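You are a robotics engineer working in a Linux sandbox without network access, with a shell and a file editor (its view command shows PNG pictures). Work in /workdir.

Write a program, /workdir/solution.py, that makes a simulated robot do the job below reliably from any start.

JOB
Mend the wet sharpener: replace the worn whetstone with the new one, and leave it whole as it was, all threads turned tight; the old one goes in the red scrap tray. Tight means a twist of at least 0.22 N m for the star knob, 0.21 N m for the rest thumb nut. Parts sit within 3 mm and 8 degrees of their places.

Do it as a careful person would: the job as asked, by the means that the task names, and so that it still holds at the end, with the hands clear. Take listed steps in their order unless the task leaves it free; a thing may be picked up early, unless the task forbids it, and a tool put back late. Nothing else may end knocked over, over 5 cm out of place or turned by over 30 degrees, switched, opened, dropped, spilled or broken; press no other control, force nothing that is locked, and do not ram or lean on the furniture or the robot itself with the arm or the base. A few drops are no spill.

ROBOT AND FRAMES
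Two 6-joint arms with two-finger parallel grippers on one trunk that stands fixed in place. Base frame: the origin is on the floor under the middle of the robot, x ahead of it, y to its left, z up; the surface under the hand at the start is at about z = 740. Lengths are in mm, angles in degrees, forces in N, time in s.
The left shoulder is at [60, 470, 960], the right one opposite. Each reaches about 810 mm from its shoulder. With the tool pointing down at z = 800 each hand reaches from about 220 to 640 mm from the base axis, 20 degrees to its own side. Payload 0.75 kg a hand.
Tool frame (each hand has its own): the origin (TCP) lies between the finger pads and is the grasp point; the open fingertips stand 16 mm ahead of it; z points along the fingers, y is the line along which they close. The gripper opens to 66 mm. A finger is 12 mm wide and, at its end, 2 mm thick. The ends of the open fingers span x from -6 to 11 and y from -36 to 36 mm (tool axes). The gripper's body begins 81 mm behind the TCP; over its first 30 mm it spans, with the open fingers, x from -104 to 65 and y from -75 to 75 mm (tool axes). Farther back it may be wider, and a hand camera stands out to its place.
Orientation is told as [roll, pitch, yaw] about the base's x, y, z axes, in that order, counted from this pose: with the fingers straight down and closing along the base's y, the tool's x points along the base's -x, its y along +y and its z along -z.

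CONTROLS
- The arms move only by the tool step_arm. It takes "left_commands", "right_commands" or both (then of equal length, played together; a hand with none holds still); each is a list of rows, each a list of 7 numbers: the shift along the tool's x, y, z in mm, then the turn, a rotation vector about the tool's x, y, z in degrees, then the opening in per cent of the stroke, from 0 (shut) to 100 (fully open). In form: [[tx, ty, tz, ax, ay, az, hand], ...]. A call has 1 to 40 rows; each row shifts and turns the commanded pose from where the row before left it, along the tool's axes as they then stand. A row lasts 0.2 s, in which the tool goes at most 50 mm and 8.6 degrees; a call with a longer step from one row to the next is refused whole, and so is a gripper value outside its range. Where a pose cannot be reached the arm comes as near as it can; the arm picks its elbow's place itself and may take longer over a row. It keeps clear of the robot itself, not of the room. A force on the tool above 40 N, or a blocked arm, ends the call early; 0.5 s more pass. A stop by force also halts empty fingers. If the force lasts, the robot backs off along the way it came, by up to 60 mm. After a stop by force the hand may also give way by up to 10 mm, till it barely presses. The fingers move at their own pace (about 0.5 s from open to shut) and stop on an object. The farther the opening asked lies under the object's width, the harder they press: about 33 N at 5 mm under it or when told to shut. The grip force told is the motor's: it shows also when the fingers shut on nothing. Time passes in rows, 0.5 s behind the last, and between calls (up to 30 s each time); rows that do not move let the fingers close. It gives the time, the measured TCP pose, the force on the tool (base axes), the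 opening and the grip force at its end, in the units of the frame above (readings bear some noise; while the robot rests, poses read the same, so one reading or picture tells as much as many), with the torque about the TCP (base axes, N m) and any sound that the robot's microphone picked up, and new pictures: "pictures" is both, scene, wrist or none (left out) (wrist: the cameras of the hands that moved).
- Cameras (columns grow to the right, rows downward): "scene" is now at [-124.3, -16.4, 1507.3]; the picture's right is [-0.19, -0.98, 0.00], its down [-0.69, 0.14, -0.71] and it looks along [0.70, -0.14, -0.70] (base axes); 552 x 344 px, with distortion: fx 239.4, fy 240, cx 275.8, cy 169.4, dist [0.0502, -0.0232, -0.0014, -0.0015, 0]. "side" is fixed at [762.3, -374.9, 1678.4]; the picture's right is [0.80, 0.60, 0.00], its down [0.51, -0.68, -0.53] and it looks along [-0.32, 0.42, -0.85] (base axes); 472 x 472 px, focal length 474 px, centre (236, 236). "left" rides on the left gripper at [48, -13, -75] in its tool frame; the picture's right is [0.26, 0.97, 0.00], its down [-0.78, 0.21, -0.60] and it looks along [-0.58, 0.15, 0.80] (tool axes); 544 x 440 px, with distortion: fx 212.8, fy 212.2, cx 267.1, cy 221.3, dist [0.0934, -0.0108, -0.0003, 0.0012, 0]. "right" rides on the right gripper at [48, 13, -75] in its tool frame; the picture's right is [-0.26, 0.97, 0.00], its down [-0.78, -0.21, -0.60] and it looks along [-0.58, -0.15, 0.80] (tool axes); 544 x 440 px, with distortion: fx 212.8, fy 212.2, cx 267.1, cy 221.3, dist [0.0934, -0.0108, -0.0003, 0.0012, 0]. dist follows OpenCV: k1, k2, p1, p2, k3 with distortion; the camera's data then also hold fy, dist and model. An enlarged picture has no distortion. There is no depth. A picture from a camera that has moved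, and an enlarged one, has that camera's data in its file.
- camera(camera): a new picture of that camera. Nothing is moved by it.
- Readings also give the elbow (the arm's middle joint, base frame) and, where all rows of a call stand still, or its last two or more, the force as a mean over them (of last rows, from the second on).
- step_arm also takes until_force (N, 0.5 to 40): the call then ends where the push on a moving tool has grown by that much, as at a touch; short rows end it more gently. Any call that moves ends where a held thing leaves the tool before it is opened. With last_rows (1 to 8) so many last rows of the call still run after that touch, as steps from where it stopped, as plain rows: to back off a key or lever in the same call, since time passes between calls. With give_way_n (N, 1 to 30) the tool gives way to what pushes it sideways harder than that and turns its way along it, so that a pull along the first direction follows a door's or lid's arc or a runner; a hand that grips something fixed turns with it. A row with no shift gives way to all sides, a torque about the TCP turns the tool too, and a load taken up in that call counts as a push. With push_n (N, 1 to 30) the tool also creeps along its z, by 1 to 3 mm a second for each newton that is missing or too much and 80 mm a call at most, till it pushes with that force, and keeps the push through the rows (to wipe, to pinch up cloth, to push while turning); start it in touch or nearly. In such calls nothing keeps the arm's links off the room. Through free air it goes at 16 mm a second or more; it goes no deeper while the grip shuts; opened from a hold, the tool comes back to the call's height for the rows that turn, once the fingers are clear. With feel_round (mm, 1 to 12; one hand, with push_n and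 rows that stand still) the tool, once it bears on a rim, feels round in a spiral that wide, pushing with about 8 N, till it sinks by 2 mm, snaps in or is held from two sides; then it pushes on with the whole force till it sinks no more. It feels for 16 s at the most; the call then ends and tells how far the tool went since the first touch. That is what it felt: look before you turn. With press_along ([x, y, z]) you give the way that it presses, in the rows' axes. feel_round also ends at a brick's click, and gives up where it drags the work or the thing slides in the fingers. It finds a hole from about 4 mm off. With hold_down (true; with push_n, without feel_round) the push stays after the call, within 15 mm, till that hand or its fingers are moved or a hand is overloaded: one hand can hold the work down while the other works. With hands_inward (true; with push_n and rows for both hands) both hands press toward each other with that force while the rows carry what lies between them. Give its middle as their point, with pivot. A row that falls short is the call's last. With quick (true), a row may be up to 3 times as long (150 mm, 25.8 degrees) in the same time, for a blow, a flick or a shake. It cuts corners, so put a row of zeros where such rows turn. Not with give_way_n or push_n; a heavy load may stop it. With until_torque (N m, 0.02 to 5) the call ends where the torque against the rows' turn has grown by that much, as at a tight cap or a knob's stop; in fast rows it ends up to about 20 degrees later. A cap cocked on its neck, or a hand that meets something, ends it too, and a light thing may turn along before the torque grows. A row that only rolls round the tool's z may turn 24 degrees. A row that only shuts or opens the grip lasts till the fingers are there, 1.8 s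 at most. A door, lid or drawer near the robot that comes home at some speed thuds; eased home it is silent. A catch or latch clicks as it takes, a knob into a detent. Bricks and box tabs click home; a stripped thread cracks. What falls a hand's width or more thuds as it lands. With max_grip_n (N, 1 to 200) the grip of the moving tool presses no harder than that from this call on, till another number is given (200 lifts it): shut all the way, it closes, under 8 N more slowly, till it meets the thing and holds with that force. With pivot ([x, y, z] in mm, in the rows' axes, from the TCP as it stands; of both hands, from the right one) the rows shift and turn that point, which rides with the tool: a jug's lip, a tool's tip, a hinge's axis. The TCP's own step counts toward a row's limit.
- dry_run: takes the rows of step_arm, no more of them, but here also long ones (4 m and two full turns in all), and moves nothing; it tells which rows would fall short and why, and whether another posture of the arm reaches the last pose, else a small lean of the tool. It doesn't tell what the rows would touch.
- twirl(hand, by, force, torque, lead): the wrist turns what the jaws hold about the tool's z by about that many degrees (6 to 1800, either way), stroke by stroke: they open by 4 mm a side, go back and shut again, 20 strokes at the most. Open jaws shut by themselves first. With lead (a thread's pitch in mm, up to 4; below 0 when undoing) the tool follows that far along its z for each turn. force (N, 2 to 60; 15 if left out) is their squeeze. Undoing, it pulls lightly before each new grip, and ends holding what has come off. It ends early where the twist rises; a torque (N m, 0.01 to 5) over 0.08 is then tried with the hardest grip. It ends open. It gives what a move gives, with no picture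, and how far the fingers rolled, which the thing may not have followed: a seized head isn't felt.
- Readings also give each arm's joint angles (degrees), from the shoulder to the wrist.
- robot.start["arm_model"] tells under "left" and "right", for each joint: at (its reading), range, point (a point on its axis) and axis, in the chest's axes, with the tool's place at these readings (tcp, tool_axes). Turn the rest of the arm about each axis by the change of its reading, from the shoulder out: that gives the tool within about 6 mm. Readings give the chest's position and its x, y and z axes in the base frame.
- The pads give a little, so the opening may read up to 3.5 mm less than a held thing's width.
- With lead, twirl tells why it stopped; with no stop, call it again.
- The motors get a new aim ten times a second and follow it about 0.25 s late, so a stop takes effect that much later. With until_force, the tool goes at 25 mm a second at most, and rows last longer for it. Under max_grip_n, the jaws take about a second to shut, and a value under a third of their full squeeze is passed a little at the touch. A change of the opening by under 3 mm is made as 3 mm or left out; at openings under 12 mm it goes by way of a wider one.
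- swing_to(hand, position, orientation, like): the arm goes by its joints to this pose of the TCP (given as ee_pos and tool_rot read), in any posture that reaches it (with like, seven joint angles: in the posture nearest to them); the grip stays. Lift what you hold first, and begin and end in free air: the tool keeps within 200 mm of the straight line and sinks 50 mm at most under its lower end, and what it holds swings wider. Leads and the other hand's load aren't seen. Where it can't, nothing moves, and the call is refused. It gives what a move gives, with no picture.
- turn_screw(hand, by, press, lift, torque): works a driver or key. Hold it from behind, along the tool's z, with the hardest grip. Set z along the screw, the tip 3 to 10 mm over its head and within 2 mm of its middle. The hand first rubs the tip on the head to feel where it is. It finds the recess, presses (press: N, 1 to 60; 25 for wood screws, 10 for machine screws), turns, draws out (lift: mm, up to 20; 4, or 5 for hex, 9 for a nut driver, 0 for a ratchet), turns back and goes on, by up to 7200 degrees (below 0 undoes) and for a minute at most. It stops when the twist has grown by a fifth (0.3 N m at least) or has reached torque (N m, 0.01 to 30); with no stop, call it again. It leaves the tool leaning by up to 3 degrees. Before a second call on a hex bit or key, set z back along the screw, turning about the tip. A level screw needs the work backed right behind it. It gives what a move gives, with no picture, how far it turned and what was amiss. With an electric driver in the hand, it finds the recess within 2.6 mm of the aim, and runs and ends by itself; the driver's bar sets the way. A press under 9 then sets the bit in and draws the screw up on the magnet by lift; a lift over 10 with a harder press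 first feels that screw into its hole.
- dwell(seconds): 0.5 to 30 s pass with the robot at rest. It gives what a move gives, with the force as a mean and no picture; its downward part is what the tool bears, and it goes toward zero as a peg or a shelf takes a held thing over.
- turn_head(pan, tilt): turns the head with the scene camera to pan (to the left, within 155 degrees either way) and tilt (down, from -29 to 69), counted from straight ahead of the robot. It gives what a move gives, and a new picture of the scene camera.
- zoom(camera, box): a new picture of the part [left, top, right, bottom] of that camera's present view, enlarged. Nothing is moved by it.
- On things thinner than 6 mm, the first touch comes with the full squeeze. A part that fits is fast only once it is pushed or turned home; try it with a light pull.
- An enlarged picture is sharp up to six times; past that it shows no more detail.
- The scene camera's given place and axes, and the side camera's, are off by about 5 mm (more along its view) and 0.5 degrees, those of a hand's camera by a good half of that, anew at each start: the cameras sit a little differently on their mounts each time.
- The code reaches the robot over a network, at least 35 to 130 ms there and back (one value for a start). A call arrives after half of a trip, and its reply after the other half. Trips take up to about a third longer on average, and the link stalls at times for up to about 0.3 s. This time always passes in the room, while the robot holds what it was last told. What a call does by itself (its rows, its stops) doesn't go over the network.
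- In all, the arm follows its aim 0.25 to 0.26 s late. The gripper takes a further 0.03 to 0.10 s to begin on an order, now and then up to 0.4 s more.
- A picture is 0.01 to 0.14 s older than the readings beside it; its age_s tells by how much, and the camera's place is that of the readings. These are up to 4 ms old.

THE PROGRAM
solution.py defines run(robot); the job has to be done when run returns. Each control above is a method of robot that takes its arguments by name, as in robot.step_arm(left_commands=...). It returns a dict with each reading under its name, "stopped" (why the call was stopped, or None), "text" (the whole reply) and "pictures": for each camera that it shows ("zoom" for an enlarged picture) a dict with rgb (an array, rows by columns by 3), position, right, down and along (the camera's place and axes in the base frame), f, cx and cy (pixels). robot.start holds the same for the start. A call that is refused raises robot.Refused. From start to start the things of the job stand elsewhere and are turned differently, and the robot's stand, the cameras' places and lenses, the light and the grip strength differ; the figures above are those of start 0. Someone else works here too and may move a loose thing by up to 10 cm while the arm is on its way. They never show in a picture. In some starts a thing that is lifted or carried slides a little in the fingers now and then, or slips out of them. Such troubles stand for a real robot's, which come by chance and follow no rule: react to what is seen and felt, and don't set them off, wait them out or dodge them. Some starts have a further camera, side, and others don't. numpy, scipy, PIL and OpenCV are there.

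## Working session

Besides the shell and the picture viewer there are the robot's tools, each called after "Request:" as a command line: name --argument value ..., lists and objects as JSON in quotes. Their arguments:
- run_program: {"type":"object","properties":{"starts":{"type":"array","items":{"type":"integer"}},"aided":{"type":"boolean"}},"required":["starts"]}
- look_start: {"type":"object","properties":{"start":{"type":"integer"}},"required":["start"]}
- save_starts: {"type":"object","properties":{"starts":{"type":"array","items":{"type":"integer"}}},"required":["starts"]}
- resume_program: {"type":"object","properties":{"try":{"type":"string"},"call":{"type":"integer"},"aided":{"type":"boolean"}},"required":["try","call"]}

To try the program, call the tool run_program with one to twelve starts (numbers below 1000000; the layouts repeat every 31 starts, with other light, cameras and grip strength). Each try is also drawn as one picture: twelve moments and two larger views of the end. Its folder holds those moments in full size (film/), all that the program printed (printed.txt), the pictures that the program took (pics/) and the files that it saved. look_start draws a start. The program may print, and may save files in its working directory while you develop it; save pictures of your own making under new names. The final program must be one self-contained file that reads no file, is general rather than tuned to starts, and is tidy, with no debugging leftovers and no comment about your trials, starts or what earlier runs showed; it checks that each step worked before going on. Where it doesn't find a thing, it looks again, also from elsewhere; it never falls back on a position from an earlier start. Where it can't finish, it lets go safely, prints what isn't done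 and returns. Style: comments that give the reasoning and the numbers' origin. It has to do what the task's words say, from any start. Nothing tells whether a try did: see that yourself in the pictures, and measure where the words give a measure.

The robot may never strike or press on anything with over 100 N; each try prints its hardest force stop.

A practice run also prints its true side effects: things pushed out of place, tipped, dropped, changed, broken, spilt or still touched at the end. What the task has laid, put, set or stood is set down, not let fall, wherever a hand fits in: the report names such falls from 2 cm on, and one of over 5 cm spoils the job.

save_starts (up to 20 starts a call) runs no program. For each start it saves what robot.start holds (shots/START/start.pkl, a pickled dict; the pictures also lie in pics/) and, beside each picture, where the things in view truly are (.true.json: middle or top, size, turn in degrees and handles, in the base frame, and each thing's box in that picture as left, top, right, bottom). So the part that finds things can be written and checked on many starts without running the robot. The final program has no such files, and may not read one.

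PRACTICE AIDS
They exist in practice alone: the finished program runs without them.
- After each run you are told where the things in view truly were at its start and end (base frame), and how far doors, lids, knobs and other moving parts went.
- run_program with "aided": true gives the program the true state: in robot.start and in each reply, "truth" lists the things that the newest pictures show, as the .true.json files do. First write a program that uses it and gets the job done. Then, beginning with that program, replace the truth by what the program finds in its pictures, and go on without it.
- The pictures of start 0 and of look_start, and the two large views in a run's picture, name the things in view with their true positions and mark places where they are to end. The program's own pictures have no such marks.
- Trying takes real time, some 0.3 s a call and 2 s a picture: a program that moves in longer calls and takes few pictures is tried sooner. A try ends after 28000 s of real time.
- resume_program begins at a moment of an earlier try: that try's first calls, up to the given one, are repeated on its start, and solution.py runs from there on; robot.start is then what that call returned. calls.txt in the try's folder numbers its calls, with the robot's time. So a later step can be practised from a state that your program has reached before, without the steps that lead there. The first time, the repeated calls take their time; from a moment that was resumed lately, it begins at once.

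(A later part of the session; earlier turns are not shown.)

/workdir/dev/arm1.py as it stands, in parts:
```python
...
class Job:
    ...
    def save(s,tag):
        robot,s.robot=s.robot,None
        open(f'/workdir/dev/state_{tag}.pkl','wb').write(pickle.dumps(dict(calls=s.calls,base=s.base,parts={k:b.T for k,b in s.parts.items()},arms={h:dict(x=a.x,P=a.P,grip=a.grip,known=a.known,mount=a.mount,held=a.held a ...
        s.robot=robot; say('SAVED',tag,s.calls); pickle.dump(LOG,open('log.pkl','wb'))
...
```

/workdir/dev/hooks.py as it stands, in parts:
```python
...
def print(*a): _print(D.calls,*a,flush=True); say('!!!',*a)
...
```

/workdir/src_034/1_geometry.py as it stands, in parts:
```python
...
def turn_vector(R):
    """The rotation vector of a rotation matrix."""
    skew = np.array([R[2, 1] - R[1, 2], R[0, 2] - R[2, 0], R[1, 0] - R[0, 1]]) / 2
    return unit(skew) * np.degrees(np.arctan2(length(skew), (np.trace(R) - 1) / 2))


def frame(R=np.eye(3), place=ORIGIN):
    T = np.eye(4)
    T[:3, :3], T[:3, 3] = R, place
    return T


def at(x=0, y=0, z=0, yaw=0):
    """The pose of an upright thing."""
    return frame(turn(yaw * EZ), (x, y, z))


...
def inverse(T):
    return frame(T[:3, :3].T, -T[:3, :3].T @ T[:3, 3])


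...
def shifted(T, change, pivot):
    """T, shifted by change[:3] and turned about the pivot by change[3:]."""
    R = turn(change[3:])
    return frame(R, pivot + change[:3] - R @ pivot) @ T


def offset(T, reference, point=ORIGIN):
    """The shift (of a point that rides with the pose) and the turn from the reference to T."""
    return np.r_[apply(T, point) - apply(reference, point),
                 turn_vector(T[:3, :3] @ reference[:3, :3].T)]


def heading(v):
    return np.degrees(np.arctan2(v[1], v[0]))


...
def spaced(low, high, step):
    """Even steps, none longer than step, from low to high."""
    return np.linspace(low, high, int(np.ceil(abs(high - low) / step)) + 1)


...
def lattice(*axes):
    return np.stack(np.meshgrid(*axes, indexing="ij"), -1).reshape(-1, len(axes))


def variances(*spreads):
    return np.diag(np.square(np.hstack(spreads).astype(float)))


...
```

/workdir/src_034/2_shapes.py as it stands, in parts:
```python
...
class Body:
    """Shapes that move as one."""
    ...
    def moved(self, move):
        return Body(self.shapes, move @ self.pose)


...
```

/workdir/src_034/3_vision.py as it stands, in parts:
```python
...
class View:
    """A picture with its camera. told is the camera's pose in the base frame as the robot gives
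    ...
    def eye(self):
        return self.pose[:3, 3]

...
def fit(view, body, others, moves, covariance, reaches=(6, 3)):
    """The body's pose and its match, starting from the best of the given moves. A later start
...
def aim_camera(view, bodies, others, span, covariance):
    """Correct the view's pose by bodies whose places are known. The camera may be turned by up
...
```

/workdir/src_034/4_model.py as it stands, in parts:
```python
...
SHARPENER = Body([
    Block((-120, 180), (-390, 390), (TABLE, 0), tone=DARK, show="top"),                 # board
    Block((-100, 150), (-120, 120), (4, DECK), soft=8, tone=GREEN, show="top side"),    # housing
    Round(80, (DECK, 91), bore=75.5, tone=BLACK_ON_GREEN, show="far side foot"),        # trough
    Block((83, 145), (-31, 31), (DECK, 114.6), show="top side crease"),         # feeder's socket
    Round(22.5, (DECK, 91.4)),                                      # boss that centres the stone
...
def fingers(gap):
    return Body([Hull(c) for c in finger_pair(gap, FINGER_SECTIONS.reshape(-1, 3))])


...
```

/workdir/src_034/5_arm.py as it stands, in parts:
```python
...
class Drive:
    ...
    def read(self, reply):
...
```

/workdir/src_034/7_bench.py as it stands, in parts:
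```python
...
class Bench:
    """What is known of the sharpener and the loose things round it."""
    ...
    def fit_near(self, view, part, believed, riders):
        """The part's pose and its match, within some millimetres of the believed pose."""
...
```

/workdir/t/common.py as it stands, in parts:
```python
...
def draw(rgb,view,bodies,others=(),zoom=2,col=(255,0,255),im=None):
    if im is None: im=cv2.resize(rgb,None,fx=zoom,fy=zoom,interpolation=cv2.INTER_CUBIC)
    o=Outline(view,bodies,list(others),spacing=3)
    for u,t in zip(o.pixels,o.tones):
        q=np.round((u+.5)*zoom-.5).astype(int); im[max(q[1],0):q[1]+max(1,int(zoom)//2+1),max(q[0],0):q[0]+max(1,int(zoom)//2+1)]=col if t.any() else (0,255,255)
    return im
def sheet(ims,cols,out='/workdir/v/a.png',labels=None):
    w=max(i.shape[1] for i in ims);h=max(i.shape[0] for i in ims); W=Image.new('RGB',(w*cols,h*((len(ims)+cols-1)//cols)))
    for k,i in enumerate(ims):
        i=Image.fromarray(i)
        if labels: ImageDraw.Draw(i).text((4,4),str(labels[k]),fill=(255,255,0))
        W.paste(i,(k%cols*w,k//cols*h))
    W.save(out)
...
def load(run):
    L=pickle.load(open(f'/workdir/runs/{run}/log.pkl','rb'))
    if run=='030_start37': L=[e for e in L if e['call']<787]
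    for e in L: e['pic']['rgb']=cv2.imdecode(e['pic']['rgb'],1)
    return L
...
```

View /workdir/v/a.png

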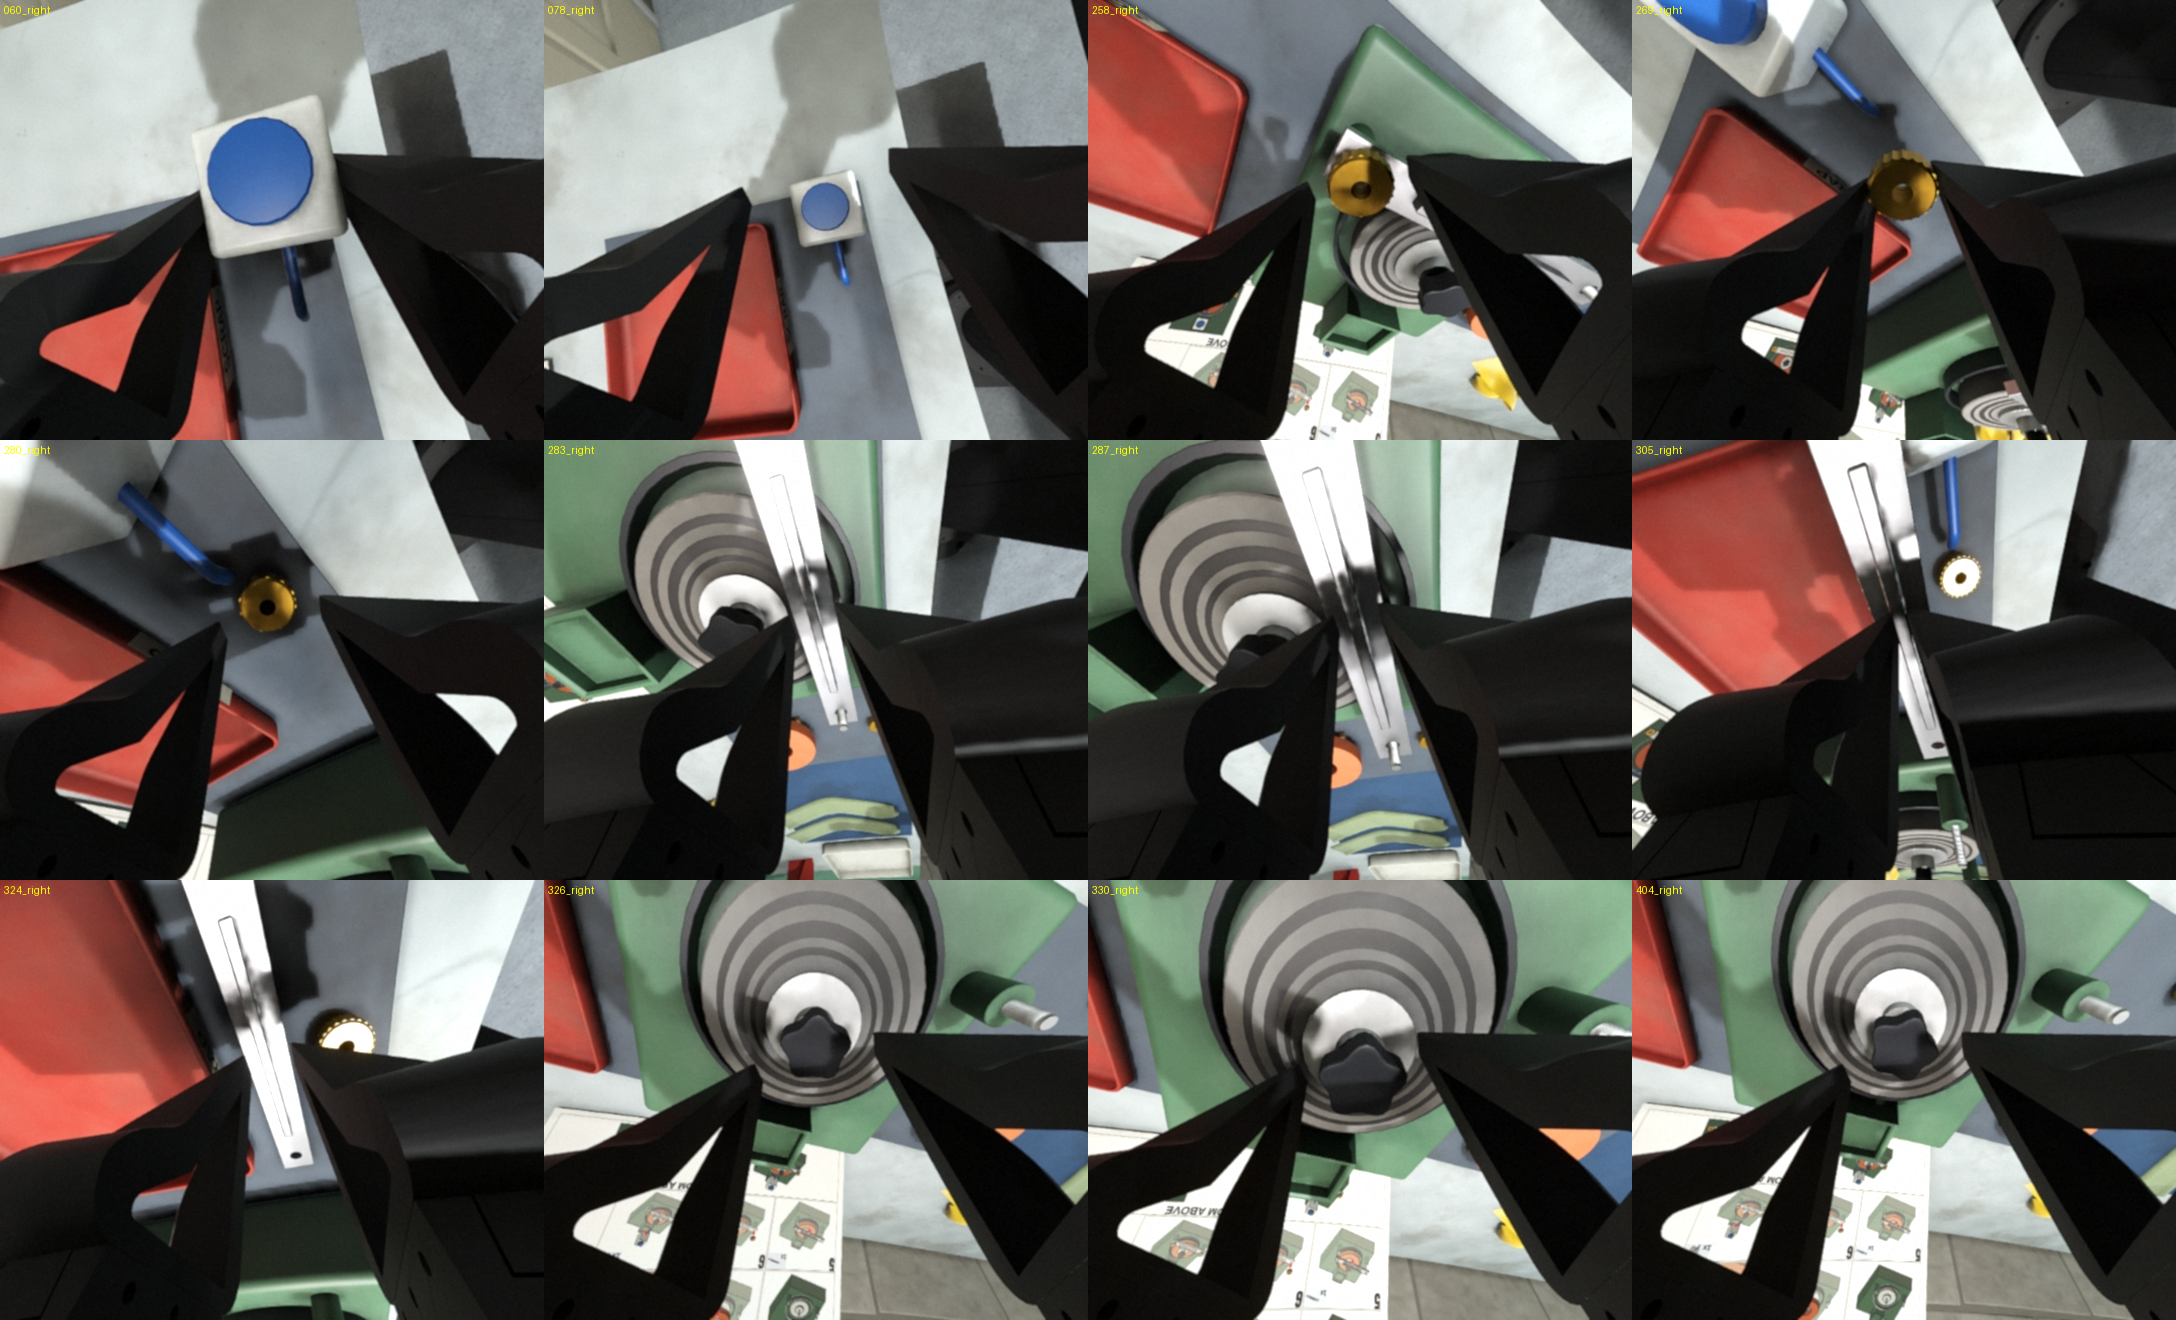

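```bash
cd /workdir && cat runs/034_start101/pics/305_right.json; echo; sed -n '30,60p' t/common.py; cat t/inhand.py | head -40; cat dev/hooks.py; sed -n '262,305p' runs/034_start101/calls.txt | tr '\n' ';'
```

```text
{"position": [405.5, -381.9, 939.0], "right": [-0.979, 0.2036, -0.0065], "down": [0.1629, 0.8017, 0.5752], "along": [0.1223, 0.562, -0.818], "f": 212.8, "cx": 267.1, "cy": 221.3, "fy": 212.2, "dist": [0.0934, -0.0108, -0.0003, 0.0012, 0], "model": "radial", "age_s": 0.039}
def scene_of(e):
    """bench, view and riders as they were at a log entry"""
    b=Bench(None)
    for p in b.parts: p.pose,p.untouched=e['parts'][p.name]
    v=View(e['pic']); v.pose=e['pose']; P={p.name:p for p in b.parts}; riders=[]
    if 'tool' in e:
        riders=[fingers(e['gap']).moved(e['tool'])]
        if e['held']: riders.append(Body(P[e['held']].shapes,e['tool']@e.get('inhand2',e['inhand'])))
    return b,v,P,riders
def job_at(run,step):
    s=pickle.load(open(f'/workdir/runs/{run}/ck{step}.pkl','rb')); job=Job(Fake(s['start'])); b=job.bench
    b.__dict__.update(s['bench']); b.scene=View.__new__(View); b.scene.__dict__.update(s['scene'])
    for p,(pose,u) in zip(b.parts,s['parts']): p.pose,p.untouched=pose,u
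    for h,(a,d) in zip(job.hands,s['hands']): h.__dict__.update(a); h.drive.__dict__.update(d)
    job.hand=None if s['hand'] is None else job.hands[s['hand']]; return job
# true place of held parts in the (believed) tool frame against the pose believed at the grip
exec(open('/workdir/t/common.py').read())
NAMES={'drip feeder':'drip feeder','left thumb nut':'rest thumb nut','right thumb nut':'rest thumb nut','tool rest':'tool rest','star knob':'star knob','stone flange':'stone flange','worn stone':'worn whetstone','new stone':'new whetstone','scrap tray':'red scrap tray'}
P={p.name:p for p in Bench(None).parts}
def centre(part): return np.array([-22 if 'feeder' in part.name else 0,0,part.height/2])
def truth(e,part,pose):
    T=[t for t in e['truth'] if t['name']==NAMES[part.name] and 'centre' in t]
    if not T: return None,None
    c=apply(pose,centre(part)); t=min(T,key=lambda t:length(t['centre']-e['origin']-c)); return t['centre']-e['origin'],t
if __name__=='__main__':
  for run in sys.argv[1:]:
    first=None; out=[]
    for e in load(run):
        if not e.get('held'): first=None; continue
        p=P[e['held']]
        new=first is None
        if new: first=e['inhand']
        c,t=truth(e,p,e['tool']@e['inhand'])
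        if c is None: continue
        true=apply(inverse(e['tool']),c); d=true-apply(first,centre(p)); f=apply(e.get('inhand2',e['inhand']),centre(p))-true
        if new: out.append(f"{e['call']} {p.name[:12]:12s} true-grip {d.round(1)} tilt {t['tilt']} fit-true {f.round(1)}")
    print(run); print('  '+'\n  '.join(out))


# ================= DEBUG HOOKS
import pickle as _pk, time as _time, traceback as _tb, io as _io
np.set_printoptions(precision=2, suppress=True, linewidth=220)
RESUME=None; UNTIL=None; VERB=0
class D: calls=0; log=[]; truth=[]; origin=None; job=None; pic=None; t=0; last=None; fits=[]
_dbg=open('dbg.txt','w'); _print=print
def say(*a): _print(f'{D.calls:4d}',*[np.round(x,2) if isinstance(x,(np.ndarray,float)) else x for x in a],flush=True,file=_dbg)
def print(*a): _print(D.calls,*a,flush=True); say('!!!',*a)
class Spy:
    def __init__(s,robot): s._r=robot; s.start=robot.start; s.Refused=robot.Refused
    def __getattr__(s,name):
        def call(**kw):
            r=getattr(s._r,name)(**kw); D.calls+=1; D.t=r.get('time_s',D.t); D.last=r
            if r.get('pictures'):
                D.truth=r.get('truth') or []; D.pic=list(r['pictures'].values())[0]
            if r['stopped']: say('STOPPED',r['stopped'])
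            odd=[l for l in r['text'].split('\n') if l and 'joints allow' not in l and not l.startswith(('left_','right_','chest','head','time_s','truth','stops so far','stopped'))]
            if odd and name=='step_arm' and not r.get('pictures'): say('TEXT',' | '.join(odd)[:300])
            return r
        return call
NAMES={'drip feeder':'drip feeder','left thumb nut':'rest thumb nut','right thumb nut':'rest thumb nut','tool rest':'tool rest','star knob':'star knob','stone flange':'stone flange','worn stone':'worn whetstone','new stone':'new whetstone','scrap tray':'red scrap tray'}
def vs_truth(part,pose):
    if D.origin is None: return ''
    c=apply(pose,(-22 if 'feeder' in part.name else 0,0,part.height/2))
    T=[t for t in D.truth if t['name']==NAMES[part.name] and 'centre' in t]
    if not T: return 'no truth'
    t=min(T,key=lambda t:length(t['centre']-D.origin-c))
    e=c-(t['centre']-D.origin)
    return f"err {e.round(1)} yaw {heading(pose[:,0]):.1f}/{t['yaw']+90} tilt {tilt(pose):.1f}/{t['tilt']}"+(' BAD' if length(e)>4 else '')
def wrap(cls,name):
    def deco(f):
        old=getattr(cls,name); setattr(cls,name,lambda *a,**k:f(old,*a,**k))
    return deco
_match=match
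def match(*a,**k):
    m=_match(*a,**k); D.fits.append(m); return m
def keep(kind,view,hand=None):
    b=D.job.bench; pic=dict(D.pic); buf=_io.BytesIO()
    pic['rgb']=cv2.imencode('.png',pic['rgb'])[1]
    D.log.append(dict(call=D.calls,kind=kind,pic=pic,pose=view.pose.copy(),truth=D.truth,origin=D.origin,parts={p.name:(p.pose,p.untouched) for p in b.parts},
        **(dict(tool=hand.tool,gap=hand.drive.gap,held=hand.held and hand.held.name,inhand=hand.inhand,side=hand.drive.side,q=hand.drive.q) if hand else {})))
@wrap(Hand,'look')
def _(old,h):
    was=h.camera(h.errors); knew=h.knows_fingers; v=old(h); m=D.fits[-1]
    if not knew: say('  fingers',D.fits[-2].share,D.fits[-2].count,h.errors[6:12])
    say('  look',h.drive.side[0],float(m.share),m.count,'innov',offset(m.move,np.eye(4),apply(h.tool,h.point)),'at',apply(h.tool,h.point).round(0)); keep('look',v,h); return v
@wrap(Hand,'see_held')
def _(old,h,v):
    was=h.inhand; g=h.gripped
    try: old(h,v)
    finally:
        m=D.fits[-1]; say('  held',h.held.name,float(m.share),m.count,offset(h.inhand,was),'SLID' if h.gripped is not g else '',vs_truth(h.held,h.tool@h.inhand)); D.log[-1]['inhand2']=h.inhand
@wrap(Bench,'overview')
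def _(old,b,*a):
    v=old(b,*a); keep('zoom',v); return v
_accept=Bench.accept
def _acc(part,pose,found,*a):
    was=part.pose; ok=_accept(part,pose,found,*a)
    say('  seen' if ok else '  UNSEEN',part.name,float(found.share),found.count,pose[:3,3],vs_truth(part,pose)); D.log[-1].setdefault('seen',[]).append((part.name,pose,ok)); return ok
Bench.accept=staticmethod(_acc)
@wrap(Hand,'settle')
def _(old,h,goal,tol):
    n=D.calls; first=h.miss(goal)
    try: old(h,goal,tol)
    finally:
        if D.calls>n and (VERB or tol!=1.0 or D.calls>n+3): say('  settle',D.calls-n,'tol',tol,first[:3],'->',h.miss(goal))
@wrap(Hand,'slide')
def _(old,h,line,a,b,step):
    out=[]; ok=True; zs=spaced(a,b,step); z=a
    for z0,z in zip(zs,zs[1:]):
        ok=old(h,line,z0,z,99); e=h.miss(up(line,z)); out.append(f'{z:.0f}:({e[0]:.1f},{e[1]:.1f},{e[2]:.1f})')
        if not ok: break
    say('  slide',ok,*out,'rot',h.miss(up(line,z))[3:],'F',h.drive.reply[h.drive.side+'_wrist_force']); return ok
@wrap(Hand,'travel')
def _(old,h,goal):
    old(h,goal); say('  travel',goal[:3,3].round(0),'tilt',round(tilt(goal)),'yaw',round(heading(-goal[:,0])),'miss',h.miss(goal),'bias',h.drive.bias,'play',h.drive.extra_play)
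@wrap(Hand,'take')
def _(old,h,part,g):
    old(h,part,g); say('  took',part.name,h.drive.gap,h.drive.reply[h.drive.side+'_grasp_force'],h.inhand[:3,3])
@wrap(Drive,'roll')
def _(old,d,angle,step=24,**k):
    r=old(d,angle,step,**k)
    if abs(angle)<10 or r: say('   roll',angle,'q5',d.q[5],'twist',float(d.twist),'gap',d.gap)
    return r
@wrap(Drive,'follow')
def _(old,d,path,free=True,**k):
    q0=d.q; old(d,path,free,**k); D.moves.append((D.calls,d.side,q0,path[-1],d.q,free,d.weight,d.load_point,d.bias.copy(),d.extra_play.copy(),d.arm.joints(d.command),len(path)))
D.moves=[]
def snapshot(job):
    b=job.bench
    return dict(calls=D.calls,origin=D.origin,start=D.start,hand=job.hands.index(job.hand) if job.hand else None,bench={k:getattr(b,k) for k in('robot_base','head_base')},
      scene=b.scene and {k:v for k,v in b.scene.__dict__.items() if k!='lab'},parts=[(p.pose,p.untouched) for p in b.parts],
      hands=[({k:v for k,v in h.__dict__.items() if k not in('drive','bench','arm','held')},{k:v for k,v in h.drive.__dict__.items() if k not in('robot','arm','reply')}) for h in job.hands])
def restore(job,s):
    b=job.bench; b.__dict__.update(s['bench']); b.scene=View.__new__(View); b.scene.__dict__.update(s['scene'])
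    for p,(pose,u) in zip(b.parts,s['parts']): p.pose,p.untouched=pose,u
    for h,(a,d) in zip(job.hands,s['hands']): h.__dict__.update(a); h.drive.__dict__.update(d)
    job.hand=None if s['hand'] is None else job.hands[s['hand']]; D.calls=s['calls']; D.origin=s['origin']
class Halt(Exception): pass
@wrap(Job,'steps')
def _(old,job):
    D.job=job; steps=list(old(job)); D.index={s[0]:i for i,s in enumerate(steps)}
    if RESUME: restore(job,D.saved); steps=steps[D.saved['step']:]
    return steps
@wrap(Job,'persist')
def _(old,job,words,*a):
    i=D.index.get(words)
    if i is not None:
        _pk.dump({**snapshot(job),'step':i},open(f'ck{i}.pkl','wb'))
        if UNTIL is not None and i>=UNTIL: raise Halt
    say('=====',i,words,'t',D.t,'wall',round(_time.time()-D.t0),'cpu',round(_time.process_time())); return old(job,words,*a)
_run=run
def run(robot):
    D.t0=_time.time(); spy=Spy(robot)
    if RESUME: D.saved=_pk.load(open('/workdir/runs/'+RESUME,'rb')); spy.start=D.saved['start']
    D.start={k:v for k,v in spy.start.items() if k!='truth'}; D.start['pictures']={k:{**p,'rgb':p['rgb'][:8,:8]} for k,p in spy.start['pictures'].items()}
    for t in ([] if RESUME else robot.start.get('truth') or []):
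        if t['name']=='wet sharpener': D.origin=np.array([t['centre'][0]-25,t['centre'][1],752.])
    try: (globals().get('EXPERIMENT') or _run)(spy)
    except Halt: pass
    except Exception: print(_tb.format_exc())
    print('END t',D.t,'wall',round(_time.time()-D.t0),'cpu',round(_time.process_time())); _pk.dump(D.log,open('log.pkl','wb')); _pk.dump(D.moves,open('moves.pkl','wb'))
262 452.4 s step_arm;263 454.2 s step_arm;264 455.0 s step_arm;265 457.4 s step_arm;266 460.6 s step_arm;267 464.2 s step_arm;268 465.1 s step_arm;269 466.3 s step_arm;270 467.3 s step_arm;271 468.2 s step_arm;272 469.2 s step_arm;273 470.0 s step_arm;274 470.9 s step_arm;275 471.7 s step_arm;276 472.5 s step_arm;277 473.4 s step_arm;278 475.2 s step_arm;279 477.2 s step_arm;280 478.3 s step_arm;281 480.3 s step_arm;282 481.1 s step_arm;283 486.5 s step_arm;284 487.2 s step_arm;285 488.9 s step_arm;286 490.3 s step_arm;287 492.1 s step_arm;288 492.8 s step_arm;289 493.7 s step_arm;290 495.9 s step_arm;291 497.2 s step_arm;292 498.7 s step_arm;293 501.7 s step_arm;294 502.6 s step_arm;295 503.4 s step_arm;296 506.4 s step_arm;297 507.7 s step_arm;298 508.7 s step_arm;299 509.4 s step_arm;300 510.9 s step_arm;301 514.1 s step_arm;302 515.0 s step_arm;303 515.9 s step_arm;304 519.1 s step_arm;305 520.4 s step_arm;
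```

```bash
cd /workdir && cat > t/plain.py <<'EOF'
# helpers for pictures of plain runs
exec(open('/workdir/t/common.py').read())
def pic(run,name):
    f=f'/workdir/runs/{run}/pics/{name}'; j=json.load(open(f+'.json')); j['rgb']=np.array(Image.open(f+'.png').convert('RGB')); return j
def aimed(run,name,origin,extra=(),span=7,corr=np.eye(4)):
    p=pic(run,name); v=View(p); v.pose=frame(place=-np.array(origin,float))@v.told@corr
    m=aim_camera(v,[SHARPENER,*extra],[],span,variances(3*[8],3*[2])); return p,v,m
EOF
cat > /tmp/a.py <<'EOF'
exec(open('/workdir/t/plain.py').read())
run='034_start101'; o=(465,-50,752); b=Bench(None); b.tray.pose=at(70,-275); ims=[]
for n in ['078_right','269_right','280_right','305_right','324_right']:
    p,v,m=aimed(run,n,o,[b.tray]); print(n,m.share,m.count,v.eye,offset(v.pose,frame(place=-np.array(o,float))@v.told))
    b.feeder.pose=at(-92,-360,0,-90); b.nuts[1].pose=at(-92,-272)
    bodies=[SHARPENER,b.tray]
    for part in (b.feeder,b.nuts[1]):
        pose,f=b.fit_near(v,part,part.pose,[]); print('  ',part.name,f.share,f.count,pose[:3,3],heading(pose[:,0])); bodies.append(Body(part.shapes,pose))
    if n>'300':
        z=86 if n<'310' else 0
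        moves=[shifted(np.eye(4),np.array([x,y,zz,0,0,a]),np.array([-44,-275,z])) for x,y,zz,a in lattice(spaced(-24,24,2),(-6,0,6),(0,),spaced(-10,10,2))]
        pose,f=fit(v,Body(b.rest.shapes,at(-44,-275,z)),[],moves,variances(3,3,3,2,2,2)); print('   rest',f.share,f.count,pose[:3,3],turn_vector(pose[:3,:3])); bodies.append(Body(b.rest.shapes,pose))
    ims.append(draw(p['rgb'],v,bodies,zoom=1.3))
sheet(ims,3)
EOF
python3 /tmp/a.py
```

```text
078_right 0.5070422535211268 72 [ -99.58 -339.07  219.97] [ 0.92  0.73 -5.83  0.92 -0.44 -2.63]
   drip feeder 0.9528301886792453 101 [ -87.59 -360.69   -0.28] -89.81894293775487
   right thumb nut 0.0 0 [ -92. -272.    0.] 0.0
269_right 0.3373205741626794 141 [-118.13 -302.75  176.01] [ 4.17  4.75 -2.99  1.07  0.27 -2.95]
   drip feeder 0.9863013698630136 72 [ -88.01 -360.33   -0.08] -90.43474517390169
   right thumb nut 0.14 7 [ -87.53 -268.97    0.14] -6.652656858165743e-05
280_right 0.5132743362831859 58 [-123.65 -303.16  118.72] [ 1.85  2.94 -3.68  1.32  0.12 -3.54]
   drip feeder 0.9838709677419355 61 [ -90.42 -361.26    0.28] -90.22072637360556
   right thumb nut 0.6984126984126984 44 [ -93.07 -272.19   -0.15] 0.0002696813208288862
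305_right 0.2222222222222222 76 [ -59.04 -332.62  179.47] [ 0.46 -0.72 -7.53  5.79 -0.35  2.77]
   drip feeder 0.8909090909090909 49 [ -83.95 -357.46   -0.16] -84.74253716344735
   right thumb nut 0.75 36 [ -96.14 -266.33    0.51] -1.987059922680838e-05
   rest 0.6220238095238095 209 [ -53.97 -273.27   85.73] [ 4.19 -0.51  5.68]
324_right 0.2594594594594595 48 [ -64.79 -327.92  127.43] [-1.29  3.38 -0.77  0.28 -0.99 -4.46]
   drip feeder 0.4925373134328358 33 [ -88.18 -356.63    0.08] -92.54746756464922
   right thumb nut 0.5283018867924528 28 [ -91.31 -272.82    0.21] 3.1204555035918784e-05
   rest 0.8628158844765343 239 [ -47.71 -274.56    0.81] [-1.84 -0.58 -1.42]
```

View /workdir/v/a.png

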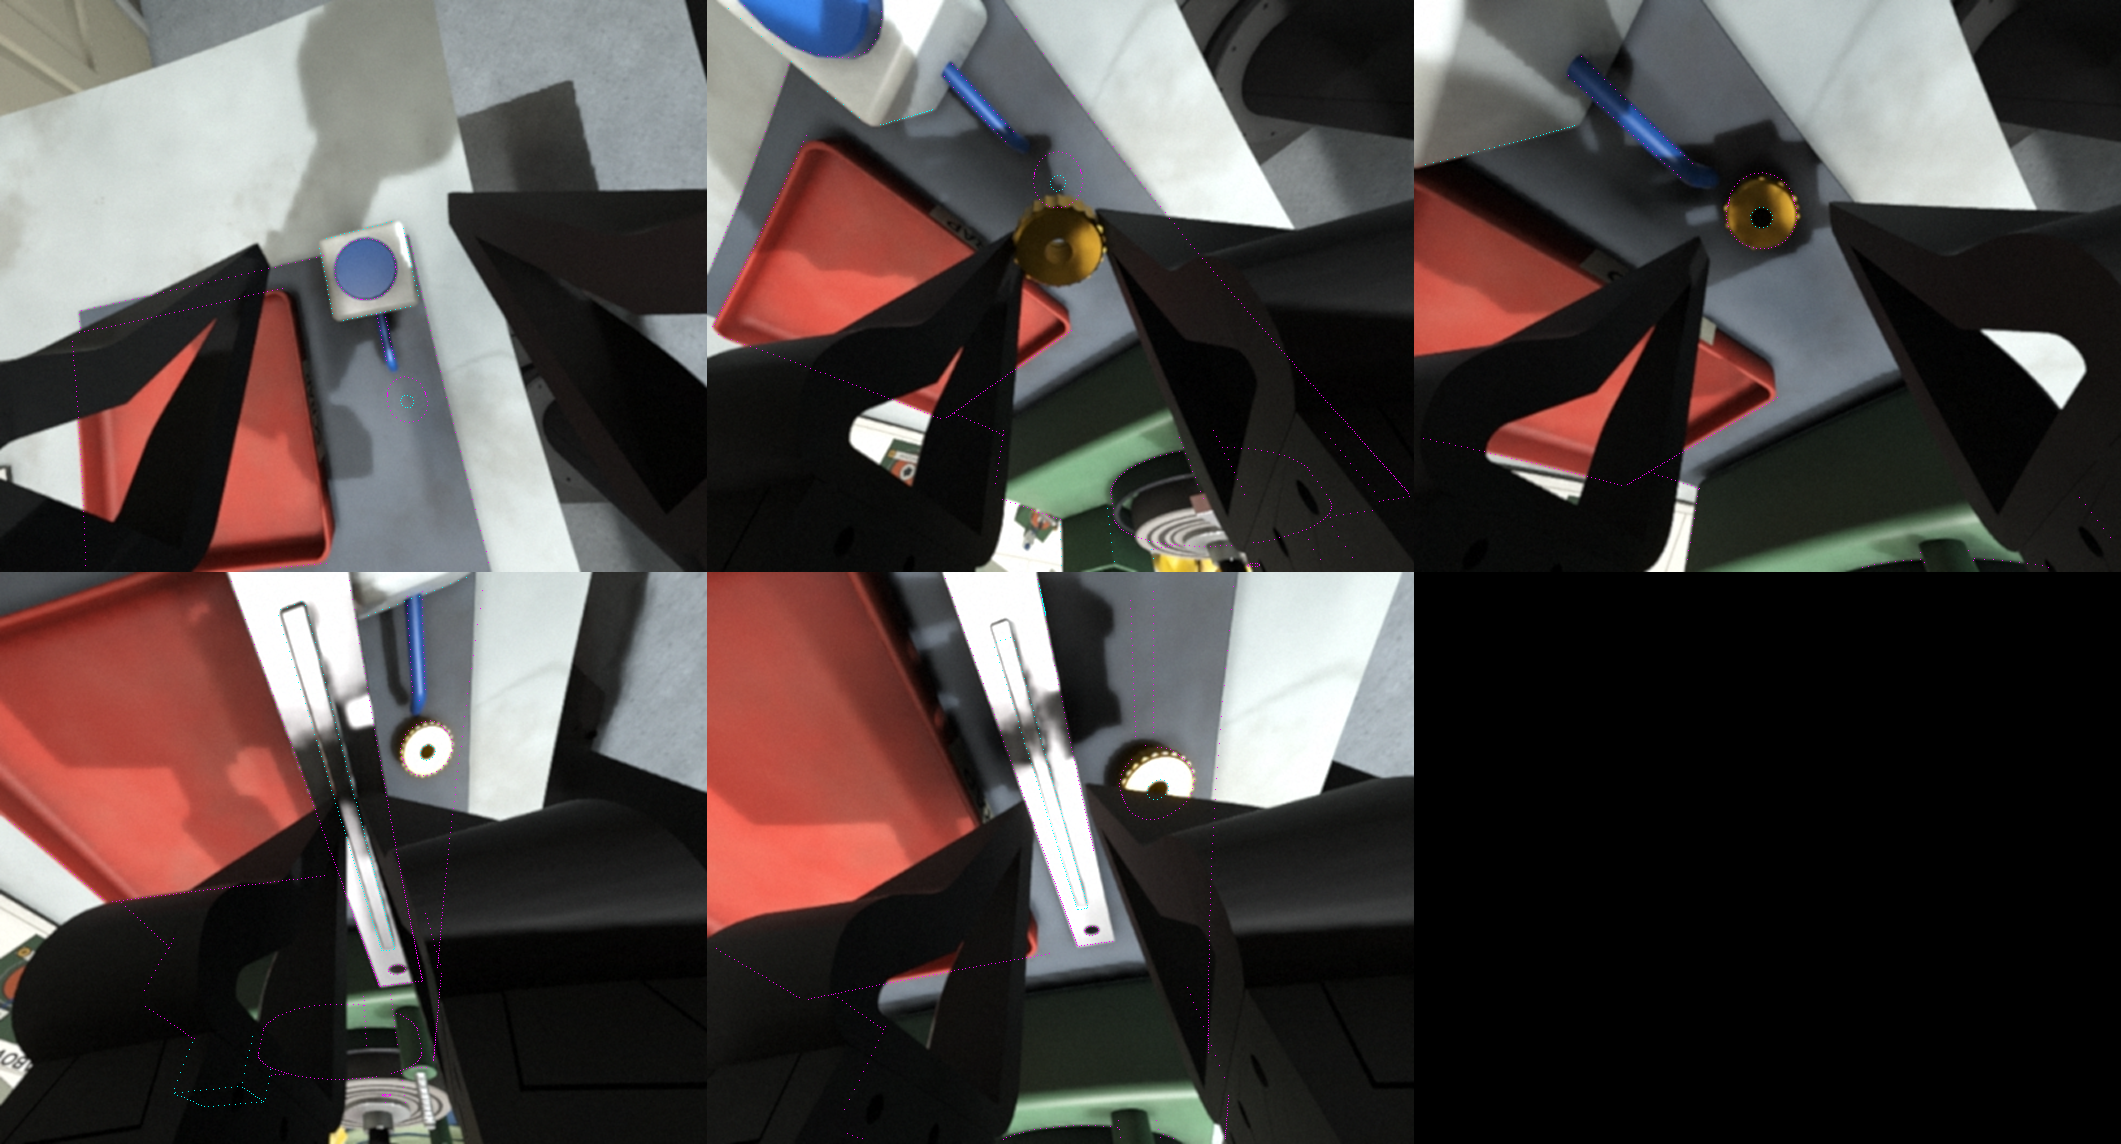

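```bash
cd /workdir && cat > /tmp/a.py <<'EOF'
exec(open('/workdir/t/plain.py').read())
run='034_start101'; o=(465,-50,752); b=Bench(None); b.tray.pose=at(70,-275); ims=[]
p,v,m=aimed(run,'287_right',o,[]); corr=inverse(frame(place=-np.array(o,float))@v.told)@v.pose; print(m.share,m.count,offset(corr,np.eye(4)))
for n,z in (('305_right',86),('324_right',0)):
    p=pic(run,n); v=View(p); v.pose=frame(place=-np.array(o,float))@v.told@corr
    b.feeder.pose=at(-88,-360,0,-90); b.nuts[1].pose=at(-92,-272)
    mount=frame(np.array([[-0.26,0.97,0],[-0.78,-0.21,-0.6],[-0.58,-0.15,0.8]]).T,(48,13,-75)); tool=v.pose@inverse(mount)
    oth=[fingers(6).moved(tool),Body(b.rest.shapes,at(-46,-275,z))]
    m=aim_camera(v,[SHARPENER,b.tray,b.nuts[1]]+([b.feeder] if z else []),oth,0,variances(3*[4],3*[1])); print(n,m.share,m.count,offset(m.move,np.eye(4),v.eye))
    moves=[shifted(np.eye(4),np.array([x,y,zz,0,0,a]),np.array([-44,-275,z])) for x,y,zz,a in lattice(spaced(-24,24,2),(-6,0,6),(0,),spaced(-10,10,2))]
    pose,f=fit(v,Body(b.rest.shapes,at(-44,-275,z)),[],moves,variances(3,3,3,2,2,2)); print('   rest',f.share,f.count,pose[:3,3],turn_vector(pose[:3,:3]))
    ims.append(draw(p['rgb'],v,[SHARPENER,b.tray,b.nuts[1],b.feeder,Body(b.rest.shapes,pose)],zoom=1.5))
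sheet(ims,2)
EOF
python3 /tmp/a.py; grep -h -B1 "held tool rest" runs/03[23]_*/dbg.txt | grep -v "^--" | head -0; for r in runs/03[23]_*; do awk '/===== 8 /{f=1} /===== 9 /{f=0} f&&/travel/{t=$0} f&&/held tool rest/{print substr(t,1,120)}' $r/dbg.txt; done; for r in runs/03[23]_*; do awk '/===== 5 /{f=1} /===== 6 /{f=0} f&&/seen drip/{t=$0} END{print t}' $r/dbg.txt; done
```

```text
0.24528301886792453 143 [-0.57  0.69  0.91 -0.95 -0.26  2.33]
305_right 0.740506329113924 117 [-0.19 -3.71  2.4   0.32  0.79  0.33]
   rest 0.6331360946745562 214 [ -49.2  -278.48   86.52] [-0.5 -4.4  0.7]
324_right 0.2413793103448276 14 [-0.15 -0.5   1.8   0.23 -0.1   0.06]
   rest 0.8936170212765957 252 [ -52.06 -278.11    2.46] [-0.97 -1.28  1.05]
 285   travel [-44. 282.  72.] tilt 0 yaw -90 miss [-1.3  -0.51 -1.04  0.12  0.21 -0.15] bias [-0.05  0.18 -0.33  0.1   
 277   travel [ -40. -283.   70.] tilt 0 yaw 90 miss [ 0.38  0.54  0.42 -0.06  0.05  0.06] bias [-0.09 -0.1   0.13  0.05
 266   travel [ -44. -282.   70.] tilt 0 yaw 90 miss [ 0.96  0.03 -0.06  0.01 -0.08  0.23] bias [-0.04  0.2  -0.4  -0.03
 307   travel [  41. -163.   71.] tilt 0 yaw 0 miss [-0.49 -0.02 -0.26 -0.28 -0.1   0.59] bias [-0.1  -0.23  0.18 -0.13 
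 332   travel [ -48. -281.   71.] tilt 0 yaw 90 miss [-1.2   0.04 -1.02  0.08  0.23 -0.14] bias [ 0.32 -0.28 -0.03  0.13
 277   travel [-40. 282.  70.] tilt 0 yaw -90 miss [-1.2  -0.41 -0.7  -0.06  0.33 -0.24] bias [-0.27 -0.12  0.32  0.03  
 321   travel [ -48. -291.   70.] tilt 0 yaw 90 miss [ 0.96 -0.06 -0.27 -0.2  -0.17  0.2 ] bias [-0.14  0.03  0.12 -0.05
 270   travel [ -48. -282.   71.] tilt 0 yaw 90 miss [-0.19 -1.28 -1.18 -0.12  0.11  0.41] bias [ 0.04 -0.16  0.11  0.11
 260   travel [ -44. -282.   71.] tilt 0 yaw 90 miss [ 1.3   0.5  -0.11 -0.22  0.11 -0.23] bias [ 0.14 -0.23  0.07 -0.  
 243   travel [-44. 282.  70.] tilt 0 yaw -90 miss [-0.54  0.67 -0.26  0.13  0.07 -0.09] bias [-0.21 -0.33  0.39 -0.03 -
 250   travel [-44. 282.  70.] tilt 0 yaw -90 miss [-0.47  0.56  1.57  0.06 -0.03 -0.12] bias [ 0.03 -0.08  0.33  0.18 -
 230   travel [ -48. -282.   71.] tilt 0 yaw 90 miss [-0.13 -0.21 -0.8  -0.03  0.04 -0.11] bias [-0.11 -0.31  0.04  0.04
 252   travel [-44. 282.  70.] tilt 0 yaw -90 miss [-0.85  0.42  0.63  0.13 -0.03 -0.35] bias [-0.39  0.11  0.11  0.06  
 250   travel [ -48. -282.   70.] tilt 0 yaw 90 miss [-1.53  0.05 -1.01  0.1   0.23  0.06] bias [ 0.14 -0.26  0.2  -0.11
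 239   travel [ -48. -282.   69.] tilt 0 yaw 90 miss [-1.2   0.21 -0.39 -0.01  0.22 -0.27] bias [-0.08 -0.17  0.14  0.09
 275   travel [-44. 281.  71.] tilt 0 yaw -90 miss [-1.19  1.37 -0.51  0.09 -0.1   0.3 ] bias [ 0.21 -0.13  0.28  0.09 -
  69   seen drip feeder 1.0 97 [-91.56 360.48  -0.37] err [ 0.5 -1.   0.1] yaw 90.1/90.0 tilt 0.9/0
  59   seen drip feeder 0.94 116 [ -90.96 -360.23   -0.12] err [ 0.   0.  -0.1] yaw -89.7/-90.0 tilt 0.4/0
  56   seen drip feeder 1.0 93 [ -66.35 -322.03   -1.58] err [ 0.3  0.1 -1.2] yaw 60.4/60.0 tilt 0.9/0
 116   seen drip feeder 0.96 117 [ -91.91 -360.65   -0.13] err [-0.   1.6 -0.2] yaw -89.7/-90.0 tilt 0.5/0
  54   seen drip feeder 0.99 84 [-26.97 184.71  -2.46] err [ 0.5  0.1 -2.4] yaw -14.8/-15.0 tilt 0.6/0
  65   seen drip feeder 0.99 105 [ -92.71 -359.99   -0.31] err [ 0.5 -0.2 -0.1] yaw -90.3/270.0 tilt 0.3/0
  91   seen drip feeder 1.0 125 [ -92.54 -359.9    -0.46] err [ 0.5 -0.1 -0.3] yaw 0.3/0.0 tilt 0.1/0
 118   seen drip feeder 0.93 112 [ -91.08 -360.28   -0.05] err [ 0.9  0.9 -0. ] yaw -90.0/-90.0 tilt 0.3/0
  56   seen drip feeder 0.95 100 [-91.06 359.7   -0.43] err [ 0.  -0.8  0. ] yaw 90.1/90.0 tilt 0.8/0
  57   seen drip feeder 0.92 90 [ -89.64 -360.86   -0.24] err [-0.5  1.   0. ] yaw -90.0/270.0 tilt 0.4/0
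 125   seen drip feeder 0.97 124 [-91.17 360.26  -0.12] err [ 0.1 -0.1  0.2] yaw -0.1/0.0 tilt 0.8/0
  57   seen drip feeder 0.99 104 [ -92.64 -360.84   -0.36] err [-1.7  0.  -0.1] yaw -89.6/-90.0 tilt 0.3/0
  58   seen drip feeder 0.98 100 [ -91.78 -360.69   -0.26] err [ 0.2 -0.9 -0. ] yaw -90.2/269.0 tilt 0.3/0
  55   seen drip feeder 0.98 97 [-90.21 359.31  -0.39] err [-0.2 -1.   0.2] yaw 89.9/90.0 tilt 1.1/0
  57   seen drip feeder 0.93 91 [-89.74 360.7   -0.28] err [0.4 0.1 0.1] yaw 90.2/90.0 tilt 0.6/0
  56   seen drip feeder 0.98 127 [-93.53 360.28  -0.4 ] err [ 0.7  0.3 -0.2] yaw 90.4/90.0 tilt 0.1/0
  58   seen drip feeder 1.0 101 [ -90.77 -359.05   -0.23] err [-0.4  0.5  0.2] yaw -90.4/269.0 tilt 0.8/0
  55   seen drip feeder 1.0 95 [-89.28 359.34  -0.37] err [-0.3 -1.   0.1] yaw 89.8/90.0 tilt 1.0/0
  55   seen drip feeder 0.97 118 [ -89.41 -359.79   -0.09] err [-0.3 -0.4 -0.2] yaw -89.8/-90.0 tilt 0.7/0
  88   seen drip feeder 0.98 118 [-91.24 359.05  -0.32] err [-0.1 -0.1 -0.3] yaw 90.0/90.0 tilt 0.3/0
  69   seen drip feeder 0.84 170 [ 152.02 -451.07   13.87] err [-0.4 -0.7  1.6] yaw 83.3/-34.0 tilt 89.7/90
  54   seen drip feeder 0.87 88 [ -91.34 -359.51   -0.5 ] err [-0.4  0.3 -0.2] yaw -89.8/270.0 tilt 0.3/0
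  57   seen drip feeder 0.93 96 [-89.8  359.76  -0.22] err [-0.6 -0.7  0.3] yaw 90.1/90.0 tilt 0.9/0
  58   seen drip feeder 0.96 114 [ -91.69 -362.26   -0.21] err [-0.9 -0.2 -0.1] yaw -89.6/-90.0 tilt 0.1/0
```

```bash
cd /workdir && cat > t/ppics.py <<'EOF'
# ppics.py RUN from to [cols] : wrist pictures of a plain run
import sys,glob,os,json
from PIL import Image,ImageDraw
r,a,b=sys.argv[1],int(sys.argv[2]),int(sys.argv[3]); cols=int(sys.argv[4]) if len(sys.argv)>4 else 4
fs=sorted((int(os.path.basename(f).split('_')[0]),f) for f in glob.glob(f'/workdir/runs/{r}/pics/*.png'))
fs=[f for n,f in fs if a<=n<=b]; s=.8; w,h=int(544*s),int(440*s)
W=Image.new('RGB',(w*cols,h*((len(fs)+cols-1)//cols)))
for k,f in enumerate(fs):
    i=Image.open(f).convert('RGB').resize((w,h),Image.LANCZOS); ImageDraw.Draw(i).text((4,4),os.path.basename(f),fill=(255,255,0)); W.paste(i,(k%cols*w,k//cols*h))
W.save('/workdir/v/a.png'); print(len(fs))
EOF
ls runs/034_start115/pics | grep png | sort -n | tail -26 | tr '\n' ' '; python3 t/ppics.py 034_start115 915 1100
```

```text
798_left.png 800_left.png 814_left.png 816_left.png 820_left.png 884_left.png 887_left.png 896_left.png 904_left.png 908_left.png 927_left.png 931_left.png 933_left.png 935_left.png 944_left.png 956_left.png 958_left.png 977_left.png 981_left.png 984_left.png 986_left.png 988_left.png 1000_left.png 1010_left.png 1012_left.png 1030_left.png 16
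```

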